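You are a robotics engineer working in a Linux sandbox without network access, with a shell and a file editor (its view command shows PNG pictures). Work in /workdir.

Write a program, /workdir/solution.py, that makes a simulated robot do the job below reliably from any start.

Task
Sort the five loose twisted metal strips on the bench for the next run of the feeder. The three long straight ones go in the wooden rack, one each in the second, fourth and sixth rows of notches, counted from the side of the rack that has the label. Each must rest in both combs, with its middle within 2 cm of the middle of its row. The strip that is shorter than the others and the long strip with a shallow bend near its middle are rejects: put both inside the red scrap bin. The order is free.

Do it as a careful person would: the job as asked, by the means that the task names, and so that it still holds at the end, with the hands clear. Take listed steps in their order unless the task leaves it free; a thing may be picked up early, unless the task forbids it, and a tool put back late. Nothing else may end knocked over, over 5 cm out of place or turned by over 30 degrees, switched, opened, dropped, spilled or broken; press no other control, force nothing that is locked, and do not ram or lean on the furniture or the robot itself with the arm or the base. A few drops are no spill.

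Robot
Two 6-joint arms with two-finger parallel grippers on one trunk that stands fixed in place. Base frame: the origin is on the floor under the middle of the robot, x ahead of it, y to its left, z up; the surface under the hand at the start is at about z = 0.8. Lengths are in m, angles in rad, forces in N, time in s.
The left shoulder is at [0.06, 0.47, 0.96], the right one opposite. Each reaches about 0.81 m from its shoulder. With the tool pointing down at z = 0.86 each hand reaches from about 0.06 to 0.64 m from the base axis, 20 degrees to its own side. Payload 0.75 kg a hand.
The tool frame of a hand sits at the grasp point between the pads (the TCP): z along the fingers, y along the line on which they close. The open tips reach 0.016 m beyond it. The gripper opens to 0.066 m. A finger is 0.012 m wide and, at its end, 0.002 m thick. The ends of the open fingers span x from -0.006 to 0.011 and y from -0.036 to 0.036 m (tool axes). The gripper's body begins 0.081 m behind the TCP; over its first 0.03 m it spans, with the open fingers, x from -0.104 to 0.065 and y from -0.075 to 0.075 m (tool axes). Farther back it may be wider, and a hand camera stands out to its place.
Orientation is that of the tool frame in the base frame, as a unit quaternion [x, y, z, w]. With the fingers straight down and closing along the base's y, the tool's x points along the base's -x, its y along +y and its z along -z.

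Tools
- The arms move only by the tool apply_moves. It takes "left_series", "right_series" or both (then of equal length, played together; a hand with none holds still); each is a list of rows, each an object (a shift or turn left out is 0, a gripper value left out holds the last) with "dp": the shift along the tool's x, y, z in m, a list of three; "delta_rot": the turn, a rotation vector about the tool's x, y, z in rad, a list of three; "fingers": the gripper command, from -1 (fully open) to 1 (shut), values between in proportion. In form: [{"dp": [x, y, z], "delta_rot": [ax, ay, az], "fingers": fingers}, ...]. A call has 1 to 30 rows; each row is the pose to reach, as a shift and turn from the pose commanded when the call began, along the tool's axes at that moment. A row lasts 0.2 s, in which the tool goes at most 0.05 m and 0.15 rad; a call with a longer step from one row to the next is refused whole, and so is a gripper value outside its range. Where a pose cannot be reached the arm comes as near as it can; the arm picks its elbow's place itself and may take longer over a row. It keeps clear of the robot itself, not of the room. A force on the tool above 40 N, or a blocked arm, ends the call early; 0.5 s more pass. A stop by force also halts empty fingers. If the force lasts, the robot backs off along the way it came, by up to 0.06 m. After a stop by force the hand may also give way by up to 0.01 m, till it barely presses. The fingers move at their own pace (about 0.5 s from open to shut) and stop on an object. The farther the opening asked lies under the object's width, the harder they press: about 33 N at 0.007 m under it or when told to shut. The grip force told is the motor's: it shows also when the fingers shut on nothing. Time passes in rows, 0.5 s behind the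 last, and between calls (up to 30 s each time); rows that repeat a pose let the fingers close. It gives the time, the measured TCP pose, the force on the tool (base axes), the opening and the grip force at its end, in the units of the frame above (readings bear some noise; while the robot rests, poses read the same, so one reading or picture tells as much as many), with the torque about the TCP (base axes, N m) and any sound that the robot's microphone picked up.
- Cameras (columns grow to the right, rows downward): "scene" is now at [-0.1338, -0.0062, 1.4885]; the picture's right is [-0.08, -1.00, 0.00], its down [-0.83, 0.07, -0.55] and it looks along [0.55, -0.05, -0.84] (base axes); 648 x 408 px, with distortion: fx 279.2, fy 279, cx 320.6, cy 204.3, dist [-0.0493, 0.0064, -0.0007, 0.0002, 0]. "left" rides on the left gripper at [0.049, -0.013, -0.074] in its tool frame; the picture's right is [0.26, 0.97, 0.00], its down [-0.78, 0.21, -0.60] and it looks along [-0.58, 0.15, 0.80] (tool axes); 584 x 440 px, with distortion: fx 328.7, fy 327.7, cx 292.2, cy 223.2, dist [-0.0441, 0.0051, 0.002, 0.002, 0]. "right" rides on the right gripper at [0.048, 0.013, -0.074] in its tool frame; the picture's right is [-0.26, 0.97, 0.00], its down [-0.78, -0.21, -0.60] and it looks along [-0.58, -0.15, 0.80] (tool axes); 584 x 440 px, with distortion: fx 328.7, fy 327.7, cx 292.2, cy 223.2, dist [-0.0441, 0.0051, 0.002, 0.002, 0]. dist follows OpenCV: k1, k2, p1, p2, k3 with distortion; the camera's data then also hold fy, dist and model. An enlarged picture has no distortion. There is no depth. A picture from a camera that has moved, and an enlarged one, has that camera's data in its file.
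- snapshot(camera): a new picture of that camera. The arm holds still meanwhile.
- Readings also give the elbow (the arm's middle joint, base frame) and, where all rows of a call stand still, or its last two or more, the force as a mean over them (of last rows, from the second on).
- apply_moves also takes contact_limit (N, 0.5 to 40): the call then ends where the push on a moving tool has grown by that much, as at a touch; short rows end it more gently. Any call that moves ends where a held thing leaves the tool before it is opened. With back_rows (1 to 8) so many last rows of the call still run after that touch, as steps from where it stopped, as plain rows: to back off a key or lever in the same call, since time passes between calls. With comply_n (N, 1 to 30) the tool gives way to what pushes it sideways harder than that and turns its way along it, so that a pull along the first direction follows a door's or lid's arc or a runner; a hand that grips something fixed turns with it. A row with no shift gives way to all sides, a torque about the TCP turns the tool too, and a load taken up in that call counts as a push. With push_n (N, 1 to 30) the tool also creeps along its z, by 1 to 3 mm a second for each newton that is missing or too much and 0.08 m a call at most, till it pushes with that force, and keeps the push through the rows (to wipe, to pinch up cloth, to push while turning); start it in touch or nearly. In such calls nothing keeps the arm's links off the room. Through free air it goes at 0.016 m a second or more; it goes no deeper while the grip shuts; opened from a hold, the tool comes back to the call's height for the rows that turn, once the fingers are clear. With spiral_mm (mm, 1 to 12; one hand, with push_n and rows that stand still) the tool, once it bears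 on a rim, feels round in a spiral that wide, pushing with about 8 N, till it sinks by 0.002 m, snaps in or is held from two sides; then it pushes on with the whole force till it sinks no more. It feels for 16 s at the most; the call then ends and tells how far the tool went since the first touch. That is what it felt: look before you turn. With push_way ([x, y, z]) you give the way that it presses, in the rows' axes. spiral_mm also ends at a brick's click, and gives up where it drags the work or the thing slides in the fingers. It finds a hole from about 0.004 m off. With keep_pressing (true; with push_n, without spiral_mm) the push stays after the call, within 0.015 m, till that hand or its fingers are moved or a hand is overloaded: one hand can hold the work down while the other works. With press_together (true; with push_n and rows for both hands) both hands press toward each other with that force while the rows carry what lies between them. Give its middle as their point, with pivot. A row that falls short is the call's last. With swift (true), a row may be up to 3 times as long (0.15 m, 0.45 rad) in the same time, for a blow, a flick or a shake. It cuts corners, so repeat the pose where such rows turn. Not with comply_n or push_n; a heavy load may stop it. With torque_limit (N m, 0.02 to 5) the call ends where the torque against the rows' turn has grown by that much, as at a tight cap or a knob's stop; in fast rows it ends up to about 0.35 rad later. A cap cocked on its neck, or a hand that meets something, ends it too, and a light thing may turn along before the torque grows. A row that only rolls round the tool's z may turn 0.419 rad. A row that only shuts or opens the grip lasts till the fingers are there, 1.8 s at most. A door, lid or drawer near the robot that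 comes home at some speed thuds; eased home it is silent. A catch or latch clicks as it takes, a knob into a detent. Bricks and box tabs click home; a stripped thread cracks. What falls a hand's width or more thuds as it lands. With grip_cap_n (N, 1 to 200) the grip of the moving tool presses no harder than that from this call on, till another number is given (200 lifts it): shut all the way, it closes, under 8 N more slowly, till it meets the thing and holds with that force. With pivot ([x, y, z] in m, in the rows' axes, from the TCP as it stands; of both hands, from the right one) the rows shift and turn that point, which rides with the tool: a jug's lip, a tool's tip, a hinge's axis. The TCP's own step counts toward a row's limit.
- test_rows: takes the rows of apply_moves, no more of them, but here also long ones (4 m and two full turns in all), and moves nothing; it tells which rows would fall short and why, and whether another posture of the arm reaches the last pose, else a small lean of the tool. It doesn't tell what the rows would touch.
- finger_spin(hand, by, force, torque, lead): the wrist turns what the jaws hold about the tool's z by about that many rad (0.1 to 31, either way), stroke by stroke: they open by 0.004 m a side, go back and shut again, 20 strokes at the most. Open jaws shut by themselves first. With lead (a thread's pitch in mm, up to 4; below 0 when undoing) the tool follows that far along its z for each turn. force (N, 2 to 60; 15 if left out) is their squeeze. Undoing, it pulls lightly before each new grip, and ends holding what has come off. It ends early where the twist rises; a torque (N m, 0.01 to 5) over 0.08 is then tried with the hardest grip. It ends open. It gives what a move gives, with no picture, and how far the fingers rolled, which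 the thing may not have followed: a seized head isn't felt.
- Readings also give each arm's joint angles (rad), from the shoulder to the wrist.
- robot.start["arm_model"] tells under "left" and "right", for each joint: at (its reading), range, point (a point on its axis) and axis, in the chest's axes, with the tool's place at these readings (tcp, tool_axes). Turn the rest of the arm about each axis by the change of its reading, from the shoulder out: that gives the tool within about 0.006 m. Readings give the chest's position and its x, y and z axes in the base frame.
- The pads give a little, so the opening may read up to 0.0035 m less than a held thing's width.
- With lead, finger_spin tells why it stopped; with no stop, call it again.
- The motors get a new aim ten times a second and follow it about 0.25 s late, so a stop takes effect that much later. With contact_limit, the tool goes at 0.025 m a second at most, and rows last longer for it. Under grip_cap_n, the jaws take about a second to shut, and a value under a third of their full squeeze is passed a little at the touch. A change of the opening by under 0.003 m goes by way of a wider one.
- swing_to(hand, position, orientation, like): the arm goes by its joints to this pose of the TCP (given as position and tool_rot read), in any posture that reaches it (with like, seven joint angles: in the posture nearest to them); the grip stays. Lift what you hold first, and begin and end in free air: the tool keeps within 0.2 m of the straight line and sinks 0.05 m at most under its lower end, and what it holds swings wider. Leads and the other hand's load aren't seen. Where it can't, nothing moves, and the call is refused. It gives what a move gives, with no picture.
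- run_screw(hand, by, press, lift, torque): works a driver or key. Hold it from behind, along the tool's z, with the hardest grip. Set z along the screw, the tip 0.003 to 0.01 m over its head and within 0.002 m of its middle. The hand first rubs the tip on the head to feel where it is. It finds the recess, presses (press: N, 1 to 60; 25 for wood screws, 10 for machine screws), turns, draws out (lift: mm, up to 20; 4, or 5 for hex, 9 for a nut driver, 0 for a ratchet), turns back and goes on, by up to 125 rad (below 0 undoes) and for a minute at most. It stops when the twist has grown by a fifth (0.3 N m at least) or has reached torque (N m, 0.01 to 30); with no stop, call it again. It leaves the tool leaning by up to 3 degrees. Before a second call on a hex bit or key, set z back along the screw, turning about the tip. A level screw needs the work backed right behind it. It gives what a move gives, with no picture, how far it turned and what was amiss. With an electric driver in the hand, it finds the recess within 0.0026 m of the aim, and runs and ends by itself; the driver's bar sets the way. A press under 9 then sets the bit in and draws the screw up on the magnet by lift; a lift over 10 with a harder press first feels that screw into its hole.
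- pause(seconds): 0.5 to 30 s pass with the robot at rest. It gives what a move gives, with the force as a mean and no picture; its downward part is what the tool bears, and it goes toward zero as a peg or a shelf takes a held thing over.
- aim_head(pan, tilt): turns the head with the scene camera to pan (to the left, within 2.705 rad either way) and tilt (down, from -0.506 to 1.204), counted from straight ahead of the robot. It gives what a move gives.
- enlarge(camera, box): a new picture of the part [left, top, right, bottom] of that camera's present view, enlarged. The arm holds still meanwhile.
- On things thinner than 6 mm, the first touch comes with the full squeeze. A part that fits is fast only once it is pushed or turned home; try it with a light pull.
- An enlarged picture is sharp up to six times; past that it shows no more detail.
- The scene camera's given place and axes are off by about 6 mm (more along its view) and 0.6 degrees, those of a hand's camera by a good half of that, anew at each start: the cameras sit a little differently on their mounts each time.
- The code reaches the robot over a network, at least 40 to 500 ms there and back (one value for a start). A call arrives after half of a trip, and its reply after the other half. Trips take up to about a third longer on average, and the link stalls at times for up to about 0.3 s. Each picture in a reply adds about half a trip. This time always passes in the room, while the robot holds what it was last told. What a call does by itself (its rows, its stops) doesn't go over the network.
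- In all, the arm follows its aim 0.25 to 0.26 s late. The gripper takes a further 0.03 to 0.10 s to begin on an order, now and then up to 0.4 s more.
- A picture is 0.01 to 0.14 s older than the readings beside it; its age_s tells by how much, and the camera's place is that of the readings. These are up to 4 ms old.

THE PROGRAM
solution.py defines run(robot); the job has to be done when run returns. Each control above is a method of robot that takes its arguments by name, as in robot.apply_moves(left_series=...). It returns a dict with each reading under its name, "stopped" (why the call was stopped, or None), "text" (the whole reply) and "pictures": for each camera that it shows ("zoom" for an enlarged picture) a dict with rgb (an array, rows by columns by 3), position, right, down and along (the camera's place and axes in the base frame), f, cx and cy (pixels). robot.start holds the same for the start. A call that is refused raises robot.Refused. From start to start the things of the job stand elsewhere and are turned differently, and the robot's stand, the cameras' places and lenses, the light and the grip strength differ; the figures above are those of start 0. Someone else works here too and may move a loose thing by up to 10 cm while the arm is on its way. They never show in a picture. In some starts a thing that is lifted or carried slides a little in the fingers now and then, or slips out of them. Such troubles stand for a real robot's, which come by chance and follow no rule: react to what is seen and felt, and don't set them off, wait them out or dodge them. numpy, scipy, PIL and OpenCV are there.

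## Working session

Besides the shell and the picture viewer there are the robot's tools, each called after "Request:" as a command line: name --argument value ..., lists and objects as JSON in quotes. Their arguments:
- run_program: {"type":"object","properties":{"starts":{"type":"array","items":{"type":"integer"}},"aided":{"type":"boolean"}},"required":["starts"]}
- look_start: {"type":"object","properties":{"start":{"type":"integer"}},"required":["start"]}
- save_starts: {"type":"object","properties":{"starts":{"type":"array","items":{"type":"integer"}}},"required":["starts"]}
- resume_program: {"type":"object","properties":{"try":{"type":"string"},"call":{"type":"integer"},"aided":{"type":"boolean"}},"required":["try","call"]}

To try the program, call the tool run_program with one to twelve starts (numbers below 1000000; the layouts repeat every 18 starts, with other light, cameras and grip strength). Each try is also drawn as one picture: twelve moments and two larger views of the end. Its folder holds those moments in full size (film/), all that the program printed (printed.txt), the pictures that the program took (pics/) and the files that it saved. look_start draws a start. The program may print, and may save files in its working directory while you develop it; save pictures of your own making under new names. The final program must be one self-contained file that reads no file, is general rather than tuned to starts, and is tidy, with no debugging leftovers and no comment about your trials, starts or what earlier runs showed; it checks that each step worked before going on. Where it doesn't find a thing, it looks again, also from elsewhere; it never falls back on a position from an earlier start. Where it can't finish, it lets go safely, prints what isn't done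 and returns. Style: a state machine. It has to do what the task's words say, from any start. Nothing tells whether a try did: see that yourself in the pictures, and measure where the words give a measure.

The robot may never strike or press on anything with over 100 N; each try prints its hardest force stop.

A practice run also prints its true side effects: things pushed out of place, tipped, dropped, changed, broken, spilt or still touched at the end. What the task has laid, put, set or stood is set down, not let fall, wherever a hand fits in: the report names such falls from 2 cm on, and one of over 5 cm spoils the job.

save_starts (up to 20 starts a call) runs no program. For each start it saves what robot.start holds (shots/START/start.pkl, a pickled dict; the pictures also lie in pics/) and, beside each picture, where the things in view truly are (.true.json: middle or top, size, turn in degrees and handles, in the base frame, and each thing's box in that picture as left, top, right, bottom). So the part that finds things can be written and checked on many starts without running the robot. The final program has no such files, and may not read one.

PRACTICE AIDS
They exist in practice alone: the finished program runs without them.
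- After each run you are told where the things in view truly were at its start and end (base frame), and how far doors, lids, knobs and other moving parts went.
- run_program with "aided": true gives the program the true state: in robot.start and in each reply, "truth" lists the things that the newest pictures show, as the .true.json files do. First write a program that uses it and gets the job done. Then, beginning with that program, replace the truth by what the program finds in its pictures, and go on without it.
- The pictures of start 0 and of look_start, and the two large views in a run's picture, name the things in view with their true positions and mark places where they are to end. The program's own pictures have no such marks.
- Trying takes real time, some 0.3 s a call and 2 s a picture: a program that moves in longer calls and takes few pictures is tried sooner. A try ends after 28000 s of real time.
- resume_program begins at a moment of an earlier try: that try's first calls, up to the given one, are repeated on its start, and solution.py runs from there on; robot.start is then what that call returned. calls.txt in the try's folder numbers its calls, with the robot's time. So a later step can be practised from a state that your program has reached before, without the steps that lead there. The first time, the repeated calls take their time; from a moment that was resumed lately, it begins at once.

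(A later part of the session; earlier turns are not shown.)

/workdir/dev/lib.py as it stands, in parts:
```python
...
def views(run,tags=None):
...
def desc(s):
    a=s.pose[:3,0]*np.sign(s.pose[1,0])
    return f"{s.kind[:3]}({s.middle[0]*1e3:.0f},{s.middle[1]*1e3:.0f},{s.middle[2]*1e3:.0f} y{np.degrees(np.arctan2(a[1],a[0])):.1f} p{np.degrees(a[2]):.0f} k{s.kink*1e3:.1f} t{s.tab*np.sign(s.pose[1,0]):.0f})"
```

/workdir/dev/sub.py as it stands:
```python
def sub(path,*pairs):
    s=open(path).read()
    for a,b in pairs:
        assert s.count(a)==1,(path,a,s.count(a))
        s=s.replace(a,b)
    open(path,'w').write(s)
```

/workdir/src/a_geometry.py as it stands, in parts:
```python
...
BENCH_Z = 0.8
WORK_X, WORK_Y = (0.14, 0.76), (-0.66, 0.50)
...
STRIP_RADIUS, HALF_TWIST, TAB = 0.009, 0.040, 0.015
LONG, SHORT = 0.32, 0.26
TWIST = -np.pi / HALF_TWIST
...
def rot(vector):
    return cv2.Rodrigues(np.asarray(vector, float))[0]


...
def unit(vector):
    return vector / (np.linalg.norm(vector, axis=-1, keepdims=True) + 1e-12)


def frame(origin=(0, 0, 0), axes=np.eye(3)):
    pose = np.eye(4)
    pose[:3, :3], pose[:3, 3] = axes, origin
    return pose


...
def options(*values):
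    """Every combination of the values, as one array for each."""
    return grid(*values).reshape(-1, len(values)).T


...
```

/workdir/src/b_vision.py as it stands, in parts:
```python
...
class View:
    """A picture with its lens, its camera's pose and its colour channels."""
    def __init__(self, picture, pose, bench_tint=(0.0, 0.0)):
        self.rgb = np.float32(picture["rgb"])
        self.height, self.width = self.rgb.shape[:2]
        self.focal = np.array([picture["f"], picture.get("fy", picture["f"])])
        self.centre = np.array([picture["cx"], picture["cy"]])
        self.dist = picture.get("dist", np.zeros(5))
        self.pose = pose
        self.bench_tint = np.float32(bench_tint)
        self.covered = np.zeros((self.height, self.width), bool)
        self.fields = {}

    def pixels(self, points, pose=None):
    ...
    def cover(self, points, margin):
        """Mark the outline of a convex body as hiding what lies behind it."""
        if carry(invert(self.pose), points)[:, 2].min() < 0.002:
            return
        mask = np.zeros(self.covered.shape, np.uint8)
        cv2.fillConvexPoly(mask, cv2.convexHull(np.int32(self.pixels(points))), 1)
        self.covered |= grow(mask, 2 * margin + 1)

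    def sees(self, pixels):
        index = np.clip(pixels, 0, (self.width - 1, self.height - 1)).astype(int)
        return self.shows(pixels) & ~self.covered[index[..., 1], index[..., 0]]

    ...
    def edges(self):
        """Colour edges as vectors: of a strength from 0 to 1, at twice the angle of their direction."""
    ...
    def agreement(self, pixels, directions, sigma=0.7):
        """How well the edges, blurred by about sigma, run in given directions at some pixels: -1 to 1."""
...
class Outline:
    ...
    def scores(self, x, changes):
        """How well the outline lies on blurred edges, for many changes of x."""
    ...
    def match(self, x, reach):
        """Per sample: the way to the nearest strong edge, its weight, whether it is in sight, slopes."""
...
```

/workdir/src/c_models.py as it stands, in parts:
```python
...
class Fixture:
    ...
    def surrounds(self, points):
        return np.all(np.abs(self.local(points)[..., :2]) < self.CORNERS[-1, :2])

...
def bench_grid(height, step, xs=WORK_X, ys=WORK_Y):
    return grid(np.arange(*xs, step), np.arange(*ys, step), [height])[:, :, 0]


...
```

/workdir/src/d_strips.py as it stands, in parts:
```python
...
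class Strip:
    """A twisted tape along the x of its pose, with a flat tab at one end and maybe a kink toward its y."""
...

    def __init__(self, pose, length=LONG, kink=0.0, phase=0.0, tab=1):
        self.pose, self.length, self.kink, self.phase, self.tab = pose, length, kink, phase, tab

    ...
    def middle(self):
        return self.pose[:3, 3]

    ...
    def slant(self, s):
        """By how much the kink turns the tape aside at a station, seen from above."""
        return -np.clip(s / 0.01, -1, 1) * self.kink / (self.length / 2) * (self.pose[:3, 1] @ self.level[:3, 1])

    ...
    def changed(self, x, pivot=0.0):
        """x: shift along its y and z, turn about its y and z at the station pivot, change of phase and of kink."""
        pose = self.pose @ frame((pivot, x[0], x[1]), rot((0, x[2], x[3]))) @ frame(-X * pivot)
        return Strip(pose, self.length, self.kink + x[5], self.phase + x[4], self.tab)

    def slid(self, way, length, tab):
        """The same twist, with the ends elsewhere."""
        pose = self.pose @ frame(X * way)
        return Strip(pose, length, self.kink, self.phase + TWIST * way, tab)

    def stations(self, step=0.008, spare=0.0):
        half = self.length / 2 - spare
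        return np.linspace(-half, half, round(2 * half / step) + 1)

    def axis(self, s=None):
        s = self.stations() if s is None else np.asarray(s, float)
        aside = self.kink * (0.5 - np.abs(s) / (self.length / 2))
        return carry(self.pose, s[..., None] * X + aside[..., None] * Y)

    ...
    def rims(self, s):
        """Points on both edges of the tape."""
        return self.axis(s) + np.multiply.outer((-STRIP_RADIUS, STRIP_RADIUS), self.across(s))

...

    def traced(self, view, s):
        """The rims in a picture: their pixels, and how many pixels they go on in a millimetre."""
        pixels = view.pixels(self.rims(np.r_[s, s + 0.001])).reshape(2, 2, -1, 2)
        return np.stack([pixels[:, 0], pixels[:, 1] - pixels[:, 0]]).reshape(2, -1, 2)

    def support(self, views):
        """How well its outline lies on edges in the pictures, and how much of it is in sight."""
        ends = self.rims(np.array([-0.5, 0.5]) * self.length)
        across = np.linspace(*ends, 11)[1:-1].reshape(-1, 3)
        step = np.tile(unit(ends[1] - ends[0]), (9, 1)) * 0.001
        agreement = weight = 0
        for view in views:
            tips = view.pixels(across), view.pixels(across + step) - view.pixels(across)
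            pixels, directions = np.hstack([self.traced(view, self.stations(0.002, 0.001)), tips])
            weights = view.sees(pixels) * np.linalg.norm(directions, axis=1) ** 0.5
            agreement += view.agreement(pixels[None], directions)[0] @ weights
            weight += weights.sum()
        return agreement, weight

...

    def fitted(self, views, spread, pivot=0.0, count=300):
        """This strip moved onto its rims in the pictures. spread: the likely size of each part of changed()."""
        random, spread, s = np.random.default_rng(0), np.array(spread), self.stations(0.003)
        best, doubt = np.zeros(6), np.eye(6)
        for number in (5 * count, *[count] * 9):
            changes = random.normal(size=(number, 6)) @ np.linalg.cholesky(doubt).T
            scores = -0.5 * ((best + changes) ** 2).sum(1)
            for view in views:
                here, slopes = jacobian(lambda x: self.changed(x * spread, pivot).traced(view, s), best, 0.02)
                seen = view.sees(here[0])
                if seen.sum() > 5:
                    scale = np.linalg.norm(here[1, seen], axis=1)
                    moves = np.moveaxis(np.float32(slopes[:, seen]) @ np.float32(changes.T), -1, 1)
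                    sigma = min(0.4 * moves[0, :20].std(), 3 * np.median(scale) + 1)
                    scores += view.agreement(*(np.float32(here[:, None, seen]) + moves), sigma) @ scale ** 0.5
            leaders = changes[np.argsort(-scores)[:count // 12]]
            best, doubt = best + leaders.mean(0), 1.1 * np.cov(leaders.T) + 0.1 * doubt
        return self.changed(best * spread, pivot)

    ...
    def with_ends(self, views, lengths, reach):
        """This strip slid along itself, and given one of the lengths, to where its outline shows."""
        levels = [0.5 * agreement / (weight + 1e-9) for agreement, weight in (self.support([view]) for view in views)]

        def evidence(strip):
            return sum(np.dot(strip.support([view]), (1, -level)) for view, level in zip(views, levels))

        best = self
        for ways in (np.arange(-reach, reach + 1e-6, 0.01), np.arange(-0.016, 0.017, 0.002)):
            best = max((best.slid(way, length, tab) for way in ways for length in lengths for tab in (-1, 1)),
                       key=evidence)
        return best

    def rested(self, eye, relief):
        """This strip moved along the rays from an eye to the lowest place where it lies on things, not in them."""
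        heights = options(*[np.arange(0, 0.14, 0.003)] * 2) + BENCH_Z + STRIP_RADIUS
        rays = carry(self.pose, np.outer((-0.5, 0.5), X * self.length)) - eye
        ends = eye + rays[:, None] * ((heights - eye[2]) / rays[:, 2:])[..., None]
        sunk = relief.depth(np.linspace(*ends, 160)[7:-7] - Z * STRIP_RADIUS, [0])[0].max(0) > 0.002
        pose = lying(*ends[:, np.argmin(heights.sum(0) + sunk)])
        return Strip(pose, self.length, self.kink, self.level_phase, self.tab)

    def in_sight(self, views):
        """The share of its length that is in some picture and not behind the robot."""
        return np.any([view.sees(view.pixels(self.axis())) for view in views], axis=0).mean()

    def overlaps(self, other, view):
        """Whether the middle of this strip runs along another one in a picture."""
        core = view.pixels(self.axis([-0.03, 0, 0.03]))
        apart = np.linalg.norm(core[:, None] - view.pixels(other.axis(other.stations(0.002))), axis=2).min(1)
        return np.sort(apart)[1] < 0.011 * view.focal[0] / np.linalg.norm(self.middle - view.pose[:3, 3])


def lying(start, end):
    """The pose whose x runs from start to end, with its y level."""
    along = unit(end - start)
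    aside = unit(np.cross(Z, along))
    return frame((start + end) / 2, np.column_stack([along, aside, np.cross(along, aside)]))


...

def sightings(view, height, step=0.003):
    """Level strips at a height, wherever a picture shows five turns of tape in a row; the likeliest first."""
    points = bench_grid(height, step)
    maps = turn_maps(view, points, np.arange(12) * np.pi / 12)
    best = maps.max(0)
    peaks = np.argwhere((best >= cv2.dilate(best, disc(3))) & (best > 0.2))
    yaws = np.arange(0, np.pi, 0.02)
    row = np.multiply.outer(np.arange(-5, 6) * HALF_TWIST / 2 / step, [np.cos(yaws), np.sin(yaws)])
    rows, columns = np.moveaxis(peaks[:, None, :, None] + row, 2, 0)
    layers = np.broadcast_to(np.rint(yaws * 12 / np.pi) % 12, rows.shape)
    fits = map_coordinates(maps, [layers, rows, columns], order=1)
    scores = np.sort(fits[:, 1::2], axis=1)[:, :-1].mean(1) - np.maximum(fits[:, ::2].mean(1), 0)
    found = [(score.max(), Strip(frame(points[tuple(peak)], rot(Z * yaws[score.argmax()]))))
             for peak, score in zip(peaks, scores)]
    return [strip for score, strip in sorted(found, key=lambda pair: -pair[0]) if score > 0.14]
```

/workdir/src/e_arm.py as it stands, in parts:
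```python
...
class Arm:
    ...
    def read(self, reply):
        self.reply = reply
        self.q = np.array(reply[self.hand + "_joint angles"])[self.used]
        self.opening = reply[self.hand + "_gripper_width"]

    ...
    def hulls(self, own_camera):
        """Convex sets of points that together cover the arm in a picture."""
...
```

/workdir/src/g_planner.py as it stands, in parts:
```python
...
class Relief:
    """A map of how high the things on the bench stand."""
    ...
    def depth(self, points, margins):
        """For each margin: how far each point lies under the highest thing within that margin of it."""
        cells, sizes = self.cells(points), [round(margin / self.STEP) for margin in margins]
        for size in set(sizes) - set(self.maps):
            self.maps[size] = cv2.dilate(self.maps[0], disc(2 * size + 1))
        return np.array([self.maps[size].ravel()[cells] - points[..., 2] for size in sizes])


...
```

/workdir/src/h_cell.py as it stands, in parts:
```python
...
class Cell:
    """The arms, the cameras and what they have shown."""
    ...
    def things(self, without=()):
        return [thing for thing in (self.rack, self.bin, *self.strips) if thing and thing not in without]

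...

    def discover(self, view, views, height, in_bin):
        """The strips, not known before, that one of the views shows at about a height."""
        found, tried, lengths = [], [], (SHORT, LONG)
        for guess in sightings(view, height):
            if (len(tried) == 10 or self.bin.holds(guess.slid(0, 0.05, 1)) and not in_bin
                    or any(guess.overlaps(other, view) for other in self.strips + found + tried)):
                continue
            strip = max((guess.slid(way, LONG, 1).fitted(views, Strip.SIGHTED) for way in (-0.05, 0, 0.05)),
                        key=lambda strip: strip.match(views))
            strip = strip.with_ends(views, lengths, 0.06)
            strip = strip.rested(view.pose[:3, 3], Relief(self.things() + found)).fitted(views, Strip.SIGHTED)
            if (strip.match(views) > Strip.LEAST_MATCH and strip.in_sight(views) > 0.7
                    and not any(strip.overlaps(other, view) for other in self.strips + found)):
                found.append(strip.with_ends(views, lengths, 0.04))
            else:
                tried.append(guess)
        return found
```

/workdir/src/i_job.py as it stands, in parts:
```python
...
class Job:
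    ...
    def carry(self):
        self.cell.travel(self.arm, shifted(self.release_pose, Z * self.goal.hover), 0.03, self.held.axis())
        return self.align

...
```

View /workdir/pics/a.png

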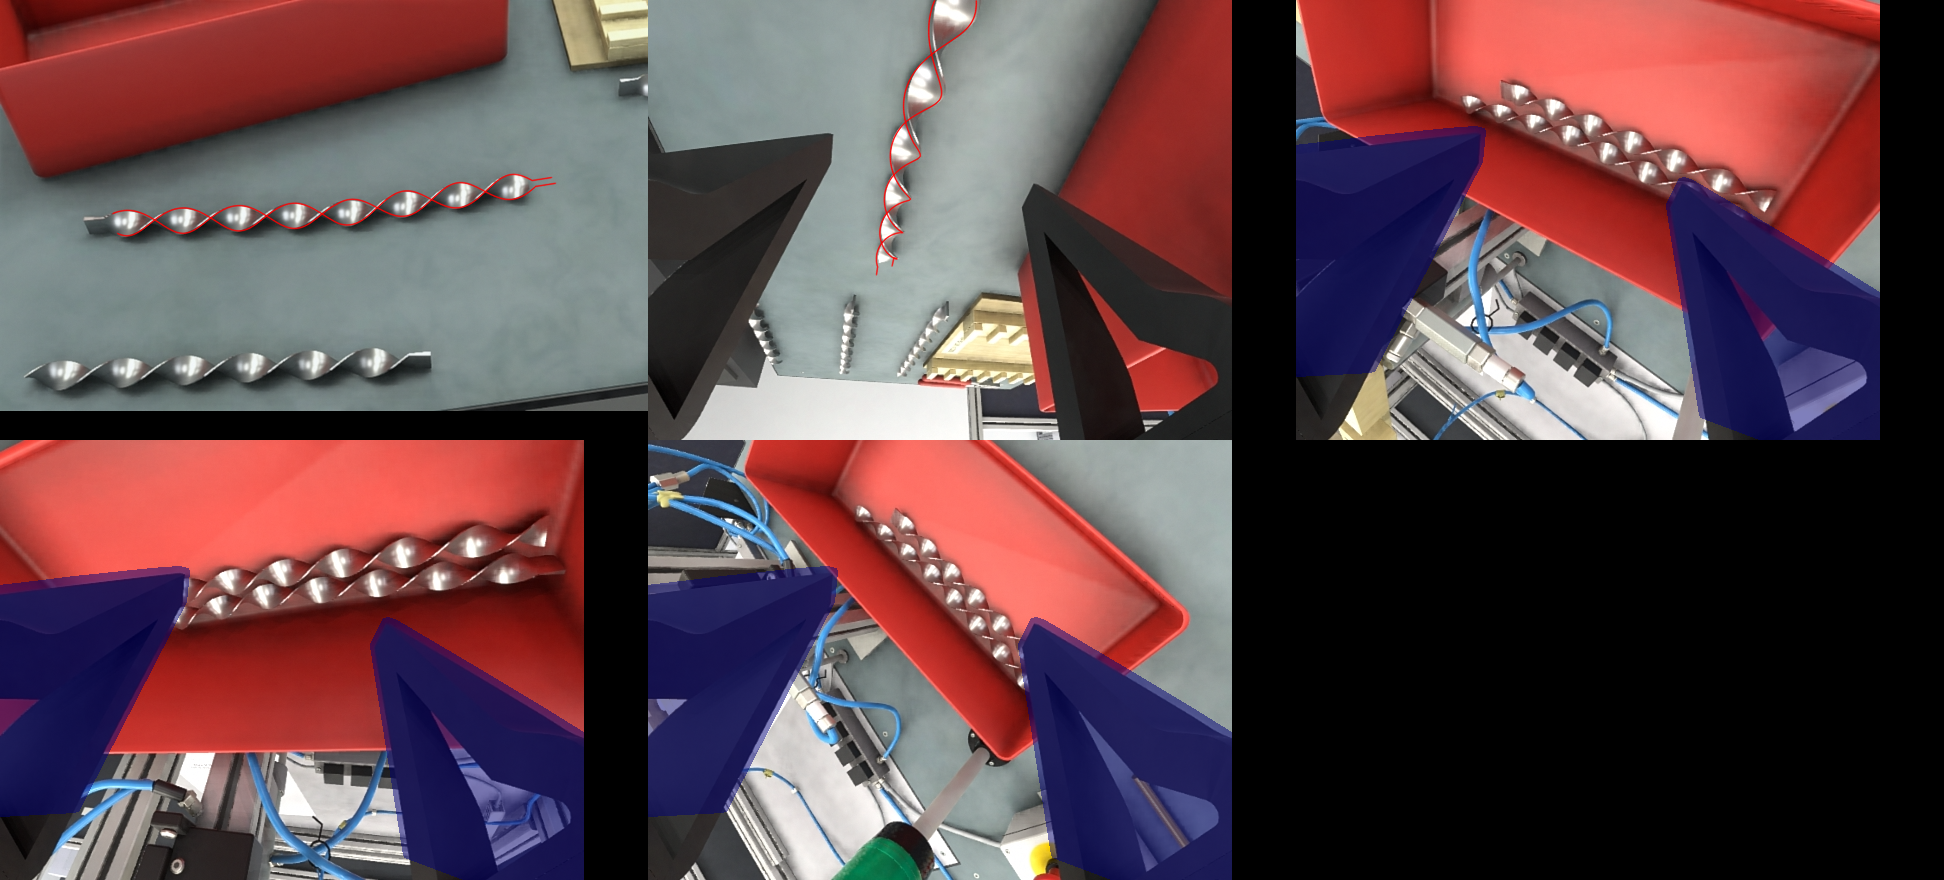

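```bash
cd /workdir && export OMP_NUM_THREADS=1 && python - <<'E'
exec(open('dev/sub.py').read())
sub('src/b_vision.py',
('''        self.rgb = np.float32(picture["rgb"])
''','''        self.picture, self.rgb = picture, np.float32(picture["rgb"])
'''),
('''    def sees(self, pixels):''','''    def without(self, strips):
        """A copy in which some strips are masked out."""
        view = View(self.picture, self.pose, self.bench_tint)
        view.covered = self.covered.copy()
        for strip in strips:
            for half in strip.hulls():
                view.cover(half, 2)
        return view

    def sees(self, pixels):'''))
s=open('src/d_strips.py').read()
i=s.index('    def overlaps'); j=s.index('\ndef lying')
open('src/d_strips.py','w').write(s[:i]+s[j:])
sub('src/d_strips.py',
('''phase=0.0, tab=1):
        self.pose, self.length, self.kink, self.phase, self.tab = pose, length, kink, phase, tab''',
'''phase=0.0, tab=1, knee=0.0):
        self.pose, self.length, self.kink, self.phase, self.tab, self.knee = pose, length, kink, phase, tab, knee'''),
('''self.kink / (self.length / 2) * (self''','''self.kink / (LONG / 2) * (self'''),
('''    def slid(self, way, length, tab):
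        """The same twist, with the ends elsewhere."""
        pose = self.pose @ frame(X * way)
        return Strip(pose, length, self.kink, self.phase + TWIST * way, tab)
''','''    def slid(self, way, length, tab=1, knee=0.0):
        """The same twist, with the ends elsewhere and the kink at the station knee."""
        return Strip(self.pose @ frame(X * way), length, self.kink, self.phase + TWIST * way, tab, knee)
'''),
('np.abs(s) / (self.length / 2))','np.abs(s - self.knee) / (LONG / 2))'),
('''    def traced(''','''    def hulls(self):
        """Two convex sets of points that together enclose it."""
        angle = np.linspace(0, 2 * np.pi, 12, endpoint=False)[:, None]
        ring = STRIP_RADIUS * (np.cos(angle) * self.pose[:3, 1] + np.sin(angle) * self.pose[:3, 2])
        return [(self.axis([0, end * self.length])[:, None] + ring).reshape(-1, 3) for end in (-0.5, 0.5)]

    def traced('''),
('''        def evidence(strip):
            return sum(np.dot(strip.support([view]), (1, -level)) for view, level in zip(views, levels))

        best = self
        for ways in (np.arange(-reach, reach + 1e-6, 0.01), np.arange(-0.016, 0.017, 0.002)):
            best = max((best.slid(way, length, tab) for way in ways for length in lengths for tab in (-1, 1)),
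                       key=evidence)
        return best
''','''        def evidence(choice):
            strip = self.slid(*choice, knee=-choice[0])
            return sum(np.dot(strip.support([view]), (1, -level)) for view, level in zip(views, levels))

        way, length, _ = max(itertools.product(np.arange(-reach, reach + 1e-6, 0.01), lengths, (-1, 1)), key=evidence)
        return self.slid(*max(itertools.product(way + np.arange(-0.02, 0.021, 0.002), [length], (-1, 1)), key=evidence))
'''),
('''        """The share of its length that is in some picture and not behind the robot."""
        return np.any([view.sees(view.pixels(self.axis())) for view in views], axis=0).mean()
''','''        """The share of its rims that is in some picture and not masked out."""
        return np.any([view.sees(view.pixels(self.rims(self.stations(0.004)))) for view in views], axis=0).mean()
'''),
('''def sightings(view, height, step=0.003):
    """Level strips at a height, wherever a picture shows five turns of tape in a row; the likeliest first."""
    points = bench_grid(height, step)
''','''def sightings(view, height, xs, ys, step=0.003):
    """Level pieces of tape at a height, wherever a picture shows five turns in a row; the likeliest first."""
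    points = bench_grid(height, step, xs, ys)
    if view.sees(view.pixels(points)).sum() < 100:
        return []
'''),
('(best > 0.2))','(best > 0.15))'),
('rot(Z * yaws[score.argmax()]))))','rot(Z * yaws[score.argmax()])), 5 * HALF_TWIST))'),
('if score > 0.14]','if score > 0.1]'))
s=open('src/h_cell.py').read()
i=s.index('    def discover')
s=s[:i]+'''    def discover(self, views, height, wanted, xs=WORK_X, ys=WORK_Y, allowed=lambda piece: True):
        """Up to wanted strips, not known before, that the first of the views shows at about a height."""
        found, duds = [], []
        clean = [view.without(self.strips) for view in views]
        for piece in sightings(clean[0], height, xs, ys):
            if len(found) >= wanted or len(duds) == 15:
                break
            if (not allowed(piece) or piece.in_sight(clean[:1]) < 0.7
                    or any(np.linalg.norm(piece.middle - dud.axis(), axis=1).min() < 0.006 for dud in duds)):
                continue
            strip = identify(piece, clean, Relief(self.things() + found))
            if strip:
                found.append(strip)
                clean = [view.without([strip]) for view in clean]
            else:
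                duds.append(piece)
        return found
'''
open('src/h_cell.py','w').write(s)
open('src/d_strips.py','a').write('''

def identify(piece, views, relief):
    """The whole strip to which a sighted piece of tape belongs; None if the pictures don't bear it out."""
    piece = piece.fitted(views, Strip.SIGHTED)
    if piece.match(views) < Strip.LEAST_MATCH - 0.05:
        return None
    strip = max((piece.slid(way, LONG).fitted(views, Strip.SIGHTED) for way in (-0.05, 0, 0.05)),
                key=lambda strip: strip.match(views))
    strip = strip.with_ends(views, (SHORT, LONG), 0.06).rested(views[0].pose[:3, 3], relief)
    strip = strip.fitted(views, Strip.SIGHTED).with_ends(views, (SHORT, LONG), 0.04).fitted(views, Strip.STILL)
    return strip if strip.match(views) > Strip.LEAST_MATCH and strip.in_sight(views) > 0.6 else None
''')
E
cat > dev/e2.py <<'E'
exec(open('/workdir/dev/lib.py').read())
def cell(v):
    c=Cell.__new__(Cell); c.rack,c.bin=v.rack,v.bin; c.loose,c.racked,c.binned=[],{},[]; return c
def tr(v): return ' '.join(f"{t['name'][:2]}({t['centre'][0]*1e3:.0f},{t['centre'][1]*1e3:.0f},{t['centre'][2]*1e3:.0f})" for t in v.extra['truth'] if 'twisted' in t['name'])
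if __name__=='__main__':
  out=[]
  sets=[views(r,['tile']) for r in('007_start1','007_start17','007_start9')]
  V=views('008_start0'); sv=[v for v in V if v.tag=='survey']
  for pair in [s[k] for s in sets for k in(slice(0,2),slice(-2,None))]+[sv[:2],sv[-2:]]:
    c=cell(pair[0]); t0=time.time()
    for vs in(pair,pair[::-1]): c.loose+=c.discover(vs,.815,9,allowed=lambda p:not c.bin.surrounds(p.middle))
    print(' '.join(f'{desc(s)}m{s.match(pair):.2f}' for s in c.loose),round(time.time()-t0,1)); print('    ',tr(pair[0]))
  for v in [v for v in V if v.tag=='inspect' and 125<v.index<185]:
    c=cell(v); t0=time.time(); F=c.discover([v],.812,3,allowed=lambda p:c.bin.surrounds(p.middle))
    print(' '.join(f'{desc(s)}m{s.match([v]):.2f}' for s in F),round(time.time()-t0,1)); print('    ',tr(v))
E
python dev/e2.py
```

```text
str(229,-330,809 y90.0 p0 k-0.5 t1)m0.44 str(336,-332,809 y90.0 p0 k-0.5 t1)m0.39 str(442,-337,809 y90.1 p0 k-0.1 t1)m0.35 ben(373,119,809 y93.1 p0 k10.7 t1)m0.39 sho(262,220,809 y95.4 p-0 k0.9 t-1)m0.42 27.7
     tw(443,-334,809) tw(338,-329,809) tw(231,-327,809) sh(262,222,809) be(379,120,809)
str(518,-288,833 y89.1 p0 k-0.6 t1)m0.43 str(579,-291,833 y89.8 p-0 k0.2 t1)m0.39 str(677,-289,809 y83.7 p-0 k2.7 t1)m0.32 44.5
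     tw(645,-280,837) tw(580,-280,833) tw(520,-285,833) sh(579,136,813) be(561,102,821)
str(273,-375,809 y90.2 p0 k-0.5 t1)m0.41 str(310,-378,809 y90.2 p0 k-0.3 t1)m0.39 str(405,-379,809 y90.2 p0 k-0.2 t1)m0.37 ben(385,18,809 y85.9 p-0 k-9.2 t-1)m0.40 sho(292,58,809 y82.2 p0 k-0.2 t1)m0.42 49.1
     tw(410,-380,809) tw(316,-380,809) tw(278,-376,809) sh(297,57,809) be(384,14,809)
str(514,-329,833 y90.6 p1 k-0.5 t1)m0.43 str(575,-330,833 y90.1 p0 k0.7 t-1)m0.42 str(660,-338,809 y89.7 p-0 k0.7 t1)m0.28 sho(584,105,818 y82.0 p3 k-12.5 t-1)m0.36 41.1
     tw(639,-329,833) tw(581,-329,833) tw(520,-331,833) sh(584,85,813) be(570,57,818)
str(302,-314,809 y90.1 p0 k-0.6 t1)m0.42 str(362,-327,809 y90.0 p0 k-0.3 t1)m0.41 str(472,-331,809 y90.1 p0 k-0.2 t1)m0.41 ben(397,87,809 y84.8 p-0 k-8.8 t1)m0.25 str(261,254,809 y102.5 p0 k-0.6 t1)m0.36 51.0
     tw(474,-330,809) tw(364,-326,809) tw(304,-313,809) sh(275,195,809) be(406,89,809)
str(573,-277,837 y86.9 p2 k-0.4 t1)m0.43 str(628,-282,833 y89.7 p0 k-0.3 t1)m0.40 str(736,-299,809 y80.7 p-0 k2.4 t-1)m0.35 35.3
     tw(702,-278,839) tw(629,-281,833) tw(574,-277,837) sh(648,151,813) be(617,120,819)
str(211,-348,809 y89.4 p0 k-0.4 t1)m0.43 str(434,-373,809 y89.6 p0 k-0.6 t1)m0.38 str(327,-382,809 y89.5 p-0 k-0.4 t1)m0.38 ben(358,38,809 y87.0 p0 k10.3 t1)m0.40 sho(244,94,809 y83.8 p-0 k1.5 t-1)m0.43 19.0
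     tw(440,-373,809) tw(334,-383,809) tw(218,-349,809) sh(244,92,809) be(364,35,809)
str(514,-328,833 y89.7 p0 k-0.4 t1)m0.43 str(573,-336,833 y89.4 p0 k-0.6 t-1)m0.37 str(660,-344,809 y89.1 p-0 k1.4 t1)m0.30 8.9
     tw(639,-330,833) tw(580,-331,833) tw(521,-329,833) sh(560,120,813) be(589,107,813)
sho(571,118,812 y100.2 p0 k0.2 t-1)m0.46 0.9
     tw(440,-373,809) tw(334,-383,809) tw(218,-349,809) sh(573,119,813) be(364,35,809)
sho(558,120,812 y99.1 p0 k0.7 t-1)m0.47 ben(585,88,812 y100.6 p0 k9.6 t-1)m0.40 1.7
     tw(440,-373,809) tw(334,-383,809) tw(218,-349,809) sh(560,120,813) be(589,107,813)
sho(558,120,812 y99.0 p-0 k-0.5 t-1)m0.55 sho(575,136,813 y97.4 p-0 k-0.0 t1)m0.45 1.5
     tw(440,-373,809) tw(334,-383,809) tw(218,-349,809) sh(560,120,813) be(589,107,813)
sho(557,125,812 y98.3 p0 k1.3 t1)m0.43 ben(586,84,812 y100.3 p0 k10.4 t-1)m0.40 1.6
     tw(440,-373,809) tw(334,-383,809) tw(218,-349,809) sh(560,120,813) be(589,107,813)
```

```bash
cd /workdir && export OMP_NUM_THREADS=1 && python - <<'E'
exec(open('dev/sub.py').read())
s=open('src/d_strips.py').read()
i=s.index('    def rested'); j=s.index('    def in_sight')
s=s[:i]+'''    def rested(self, views, relief):
        """This strip moved along the first view's rays to where it rests on things and has the right size."""
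        eye = views[0].pose[:3, 3]
        heights = options(*[np.arange(0, 0.14, 0.003)] * 2) + BENCH_Z + STRIP_RADIUS
        rays = carry(self.pose, np.outer((-0.5, 0.5), X * self.length)) - eye
        ends = eye + rays[:, None] * ((heights - eye[2]) / rays[:, 2:])[..., None]
        sunk = relief.depth(np.linspace(*ends, 160)[7:-7] - Z * STRIP_RADIUS, [0])[0]
        resting = np.all(np.abs(sunk.reshape(2, len(sunk) // 2, -1).max(1)) < 0.0022, axis=0)
        choices = [Strip(lying(*pair), self.length, self.kink, self.level_phase, self.tab)
                   for pair in np.swapaxes(ends, 0, 1)[resting]]
        return max(choices + [self], key=lambda strip: strip.match(views) - 0.06 * (strip is self) - strip.middle[2] / 2)

'''+s[j:]
i=s.index('    def support'); j=s.index('    def fitted')
s=s[:i]+'''    def support(self, view):
        """How well its outline lies on edges in a picture, and how much of it is in sight."""
        ends = self.rims(np.array([-0.5, 0.5]) * self.length)
        across = np.linspace(*ends, 11)[1:-1].reshape(-1, 3)
        step = np.tile(unit(ends[1] - ends[0]), (9, 1)) * 0.001
        tips = view.pixels(across), view.pixels(across + step) - view.pixels(across)
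        pixels, directions = np.hstack([self.traced(view, self.stations(0.002, 0.001)), tips])
        weights = view.sees(pixels) * np.linalg.norm(directions, axis=1) ** 0.5
        return view.agreement(pixels[None], directions)[0] @ weights, weights.sum()

    def evidence(self, views):
        """For each view: its support beyond what a quarter turn out of step gets, and how much is in sight."""
        turned = self.changed([0, 0, 0, 0, np.pi / 2, 0])
        return np.array([np.subtract(self.support(view), (max(turned.support(view)[0], 0), 0)) for view in views])

    def match(self, views):
        """Above 0.3 or so where the pictures show this tape; near 0 for plain ground and for straight edges."""
        support, weight = self.evidence(views).sum(0)
        return support / (weight + 20)

'''+s[j:]
open('src/d_strips.py','w').write(s)
sub('src/d_strips.py',
('''        levels = [0.5 * agreement / (weight + 1e-9) for agreement, weight in (self.support([view]) for view in views)]

        def evidence(choice):
            strip = self.slid(*choice, knee=-choice[0])
            return sum(np.dot(strip.support([view]), (1, -level)) for view, level in zip(views, levels))

        way, length, _ = max(itertools.product(np.arange(-reach, reach + 1e-6, 0.01), lengths, (-1, 1)), key=evidence)
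        return self.slid(*max(itertools.product(way + np.arange(-0.02, 0.021, 0.002), [length], (-1, 1)), key=evidence))
''','''        views = [view for view in views if self.in_sight([view]) > 0.1] or views
        support, weight = self.evidence(views).T
        level = np.maximum(0.5 * support / (weight + 1), 0.15)

        def gain(choice):
            support, weight = self.slid(*choice, knee=-choice[0]).evidence(views).T
            return (support - level * weight).sum()

        way, length, _ = max(itertools.product(np.arange(-reach, reach + 1e-6, 0.01), lengths, (-1, 1)), key=gain)
        return self.slid(*max(itertools.product(way + np.arange(-0.02, 0.021, 0.002), [length], (-1, 1)), key=gain))
'''),
('self.phase + x[4], self.tab)','self.phase + x[4], self.tab, self.knee)'),
('.rested(views[0].pose[:3, 3], relief)','.rested(views, relief)'),
('''    found = [(score.max(), Strip(frame(points[tuple(peak)], rot(Z * yaws[score.argmax()])), 5 * HALF_TWIST))
             for peak, score in zip(peaks, scores)]
    return [strip for score, strip in sorted(found, key=lambda pair: -pair[0]) if score > 0.1]
''','''    return [Strip(frame(points[tuple(peaks[k])], rot(Z * yaws[scores[k].argmax()])), 5 * HALF_TWIST)
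            for k in np.argsort(-scores.max(1))[:150] if scores[k].max() > 0.1]
'''))
E
python -m cProfile -s cumtime dev/e2.py | head -64 | cut -c1-260
```

```text
str(228,-329,811 y90.2 p1 k-0.4 t1)m0.44 str(335,-338,811 y90.3 p1 k0.4 t-1)m0.40 str(441,-357,810 y90.4 p1 k0.3 t-1)m0.37 ben(372,116,811 y93.8 p1 k10.1 t1)m0.39 sho(262,222,809 y95.6 p-0 k0.8 t-1)m0.43 14.0
     tw(443,-334,809) tw(338,-329,809) tw(231,-327,809) sh(262,222,809) be(379,120,809)
str(518,-288,833 y89.1 p0 k-0.6 t1)m0.43 str(579,-291,833 y89.8 p-0 k0.2 t1)m0.39 str(643,-289,838 y87.5 p3 k0.6 t-1)m0.38 11.0
     tw(645,-280,837) tw(580,-280,833) tw(520,-285,833) sh(579,136,813) be(561,102,821)
str(273,-377,809 y90.1 p0 k0.1 t1)m0.41 str(310,-380,811 y90.5 p1 k-0.1 t1)m0.40 str(404,-379,810 y90.6 p1 k-0.4 t1)m0.38 ben(385,18,809 y85.9 p-0 k-9.2 t-1)m0.40 sho(291,58,810 y82.6 p1 k-0.3 t1)m0.42 13.9
     tw(410,-380,809) tw(316,-380,809) tw(278,-376,809) sh(297,57,809) be(384,14,809)
str(515,-329,833 y89.7 p0 k-0.2 t1)m0.43 str(575,-331,833 y91.0 p1 k0.3 t-1)m0.42 str(626,-339,839 y92.4 p2 k-0.5 t-1)m0.34 sho(587,106,815 y79.2 p0 k-13.0 t-1)m0.37 12.0
     tw(639,-329,833) tw(581,-329,833) tw(520,-331,833) sh(584,85,813) be(570,57,818)
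str(302,-314,809 y90.1 p0 k-0.4 t1)m0.42 str(362,-343,809 y90.0 p0 k0.0 t1)m0.42 str(471,-332,811 y90.4 p1 k0.0 t1)m0.42 ben(397,95,810 y85.2 p-0 k-10.7 t1)m0.26 sho(271,207,809 y102.6 p0 k-1.6 t1)m0.48 16.3
     tw(474,-330,809) tw(364,-326,809) tw(304,-313,809) sh(275,195,809) be(406,89,809)
str(573,-277,837 y86.9 p2 k-0.4 t1)m0.43 str(628,-282,833 y89.7 p0 k-0.3 t1)m0.40 str(734,-298,811 y80.1 p-1 k2.8 t-1)m0.35 17.8
     tw(702,-278,839) tw(629,-281,833) tw(574,-277,837) sh(648,151,813) be(617,120,819)
str(211,-348,809 y89.4 p0 k-0.4 t1)m0.43 str(434,-375,809 y89.4 p0 k0.2 t1)m0.40 str(327,-384,809 y89.4 p0 k-0.1 t1)m0.39 ben(357,38,810 y87.4 p1 k10.3 t1)m0.40 sho(244,94,809 y83.8 p-0 k1.5 t-1)m0.43 76.5
     tw(440,-373,809) tw(334,-383,809) tw(218,-349,809) sh(244,92,809) be(364,35,809)
str(514,-328,833 y89.7 p0 k-0.4 t1)m0.43 str(568,-346,838 y91.5 p2 k-0.7 t-1)m0.38 str(627,-344,838 y91.6 p2 k-1.7 t-1)m0.35 46.1
     tw(639,-330,833) tw(580,-331,833) tw(521,-329,833) sh(560,120,813) be(589,107,813)
sho(571,118,812 y100.2 p0 k0.2 t-1)m0.46 4.1
     tw(440,-373,809) tw(334,-383,809) tw(218,-349,809) sh(573,119,813) be(364,35,809)
sho(558,120,812 y99.1 p0 k0.7 t-1)m0.47 ben(585,88,812 y100.6 p0 k9.6 t-1)m0.40 8.8
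     tw(440,-373,809) tw(334,-383,809) tw(218,-349,809) sh(560,120,813) be(589,107,813)
sho(558,120,812 y99.0 p-0 k-0.5 t-1)m0.55 sho(575,135,813 y98.1 p1 k1.2 t1)m0.47 8.0
     tw(440,-373,809) tw(334,-383,809) tw(218,-349,809) sh(560,120,813) be(589,107,813)
sho(557,125,812 y98.3 p0 k1.3 t1)m0.43 ben(586,84,812 y100.3 p0 k10.4 t-1)m0.40 7.7
     tw(440,-373,809) tw(334,-383,809) tw(218,-349,809) sh(560,120,813) be(589,107,813)
         17746318 function calls (17684664 primitive calls) in 237.640 seconds

   Ordered by: cumulative time

   ncalls  tottime  percall  cumtime  percall filename:lineno(function)
    414/1    0.007    0.000  237.645  237.645 {built-in method builtins.exec}
        1    0.022    0.022  237.645  237.645 e2.py:1(<module>)
       20    0.036    0.002  233.966   11.698 h_cell.py:161(discover)
      273    0.020    0.000  195.740    0.717 d_strips.py:212(identify)
      503   18.502    0.037  122.291    0.243 d_strips.py:116(fitted)
56982/10948    0.183    0.000  103.693    0.009 {built-in method builtins.max}
     8799    0.521    0.000   72.100    0.008 d_strips.py:106(evidence)
    30784    3.778    0.000   70.519    0.002 d_strips.py:96(support)
       92    0.013    0.000   63.353    0.689 d_strips.py:142(with_ends)
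     7912    0.298    0.000   62.365    0.008 d_strips.py:148(gain)
    40114   25.850    0.001   62.126    0.002 b_vision.py:84(agreement)
    98054    2.900    0.000   60.034    0.001 d_strips.py:91(traced)
     9610    1.231    0.000   49.801    0.005 a_geometry.py:114(jacobian)
    67270    0.581    0.000   47.988    0.001 d_strips.py:124(<lambda>)
   192229   24.503    0.000   47.767    0.000 b_vision.py:39(pixels)
      184    0.006    0.000   37.443    0.203 d_strips.py:217(<genexpr>)
       20    0.496    0.025   26.164    1.308 d_strips.py:194(sightings)
    40114   25.459    0.001   25.459    0.001 {remap}
   130775    2.245    0.000   24.342    0.000 d_strips.py:76(rims)
       20    1.978    0.099   16.902    0.845 d_strips.py:179(turn_maps)
   328470    9.352    0.000   11.693    0.000 a_geometry.py:76(carry)
   133933    6.656    0.000   11.535    0.000 d_strips.py:65(axis)
      273    0.068    0.000   10.432    0.038 g_planner.py:15(__init__)
      795    0.016    0.000    9.799    0.012 d_strips.py:111(match)
      210    0.006    0.000    9.534    0.045 functools.py:1009(__get__)
      127    3.215    0.025    9.473    0.075 b_vision.py:74(edges)
    76572    2.746    0.000    9.419    0.000 d_strips.py:52(changed)
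   131027    9.037    0.000    9.086    0.000 d_strips.py:70(across)
   254427    7.871    0.000    7.871    0.000 {method 'reduce' of 'numpy.ufunc' objects}
       20    0.002    0.000    7.623    0.381 _interpolation.py:374(map_coordinates)
   571695    1.227    0.000    7.601    0.000 fromnumeric.py:51(_wrapfunc)
    41891    1.777    0.000    7.394    0.000 b_vision.py:70(sees)
   235689    1.411    0.000    7.015    0.000 fromnumeric.py:2241(clip)
   300574    6.356    0.000    6.947    0.000 shape_base.py:380(stack)
   193862    3.334    0.000    6.870    0.000 a_geometry.py:72(invert)
```

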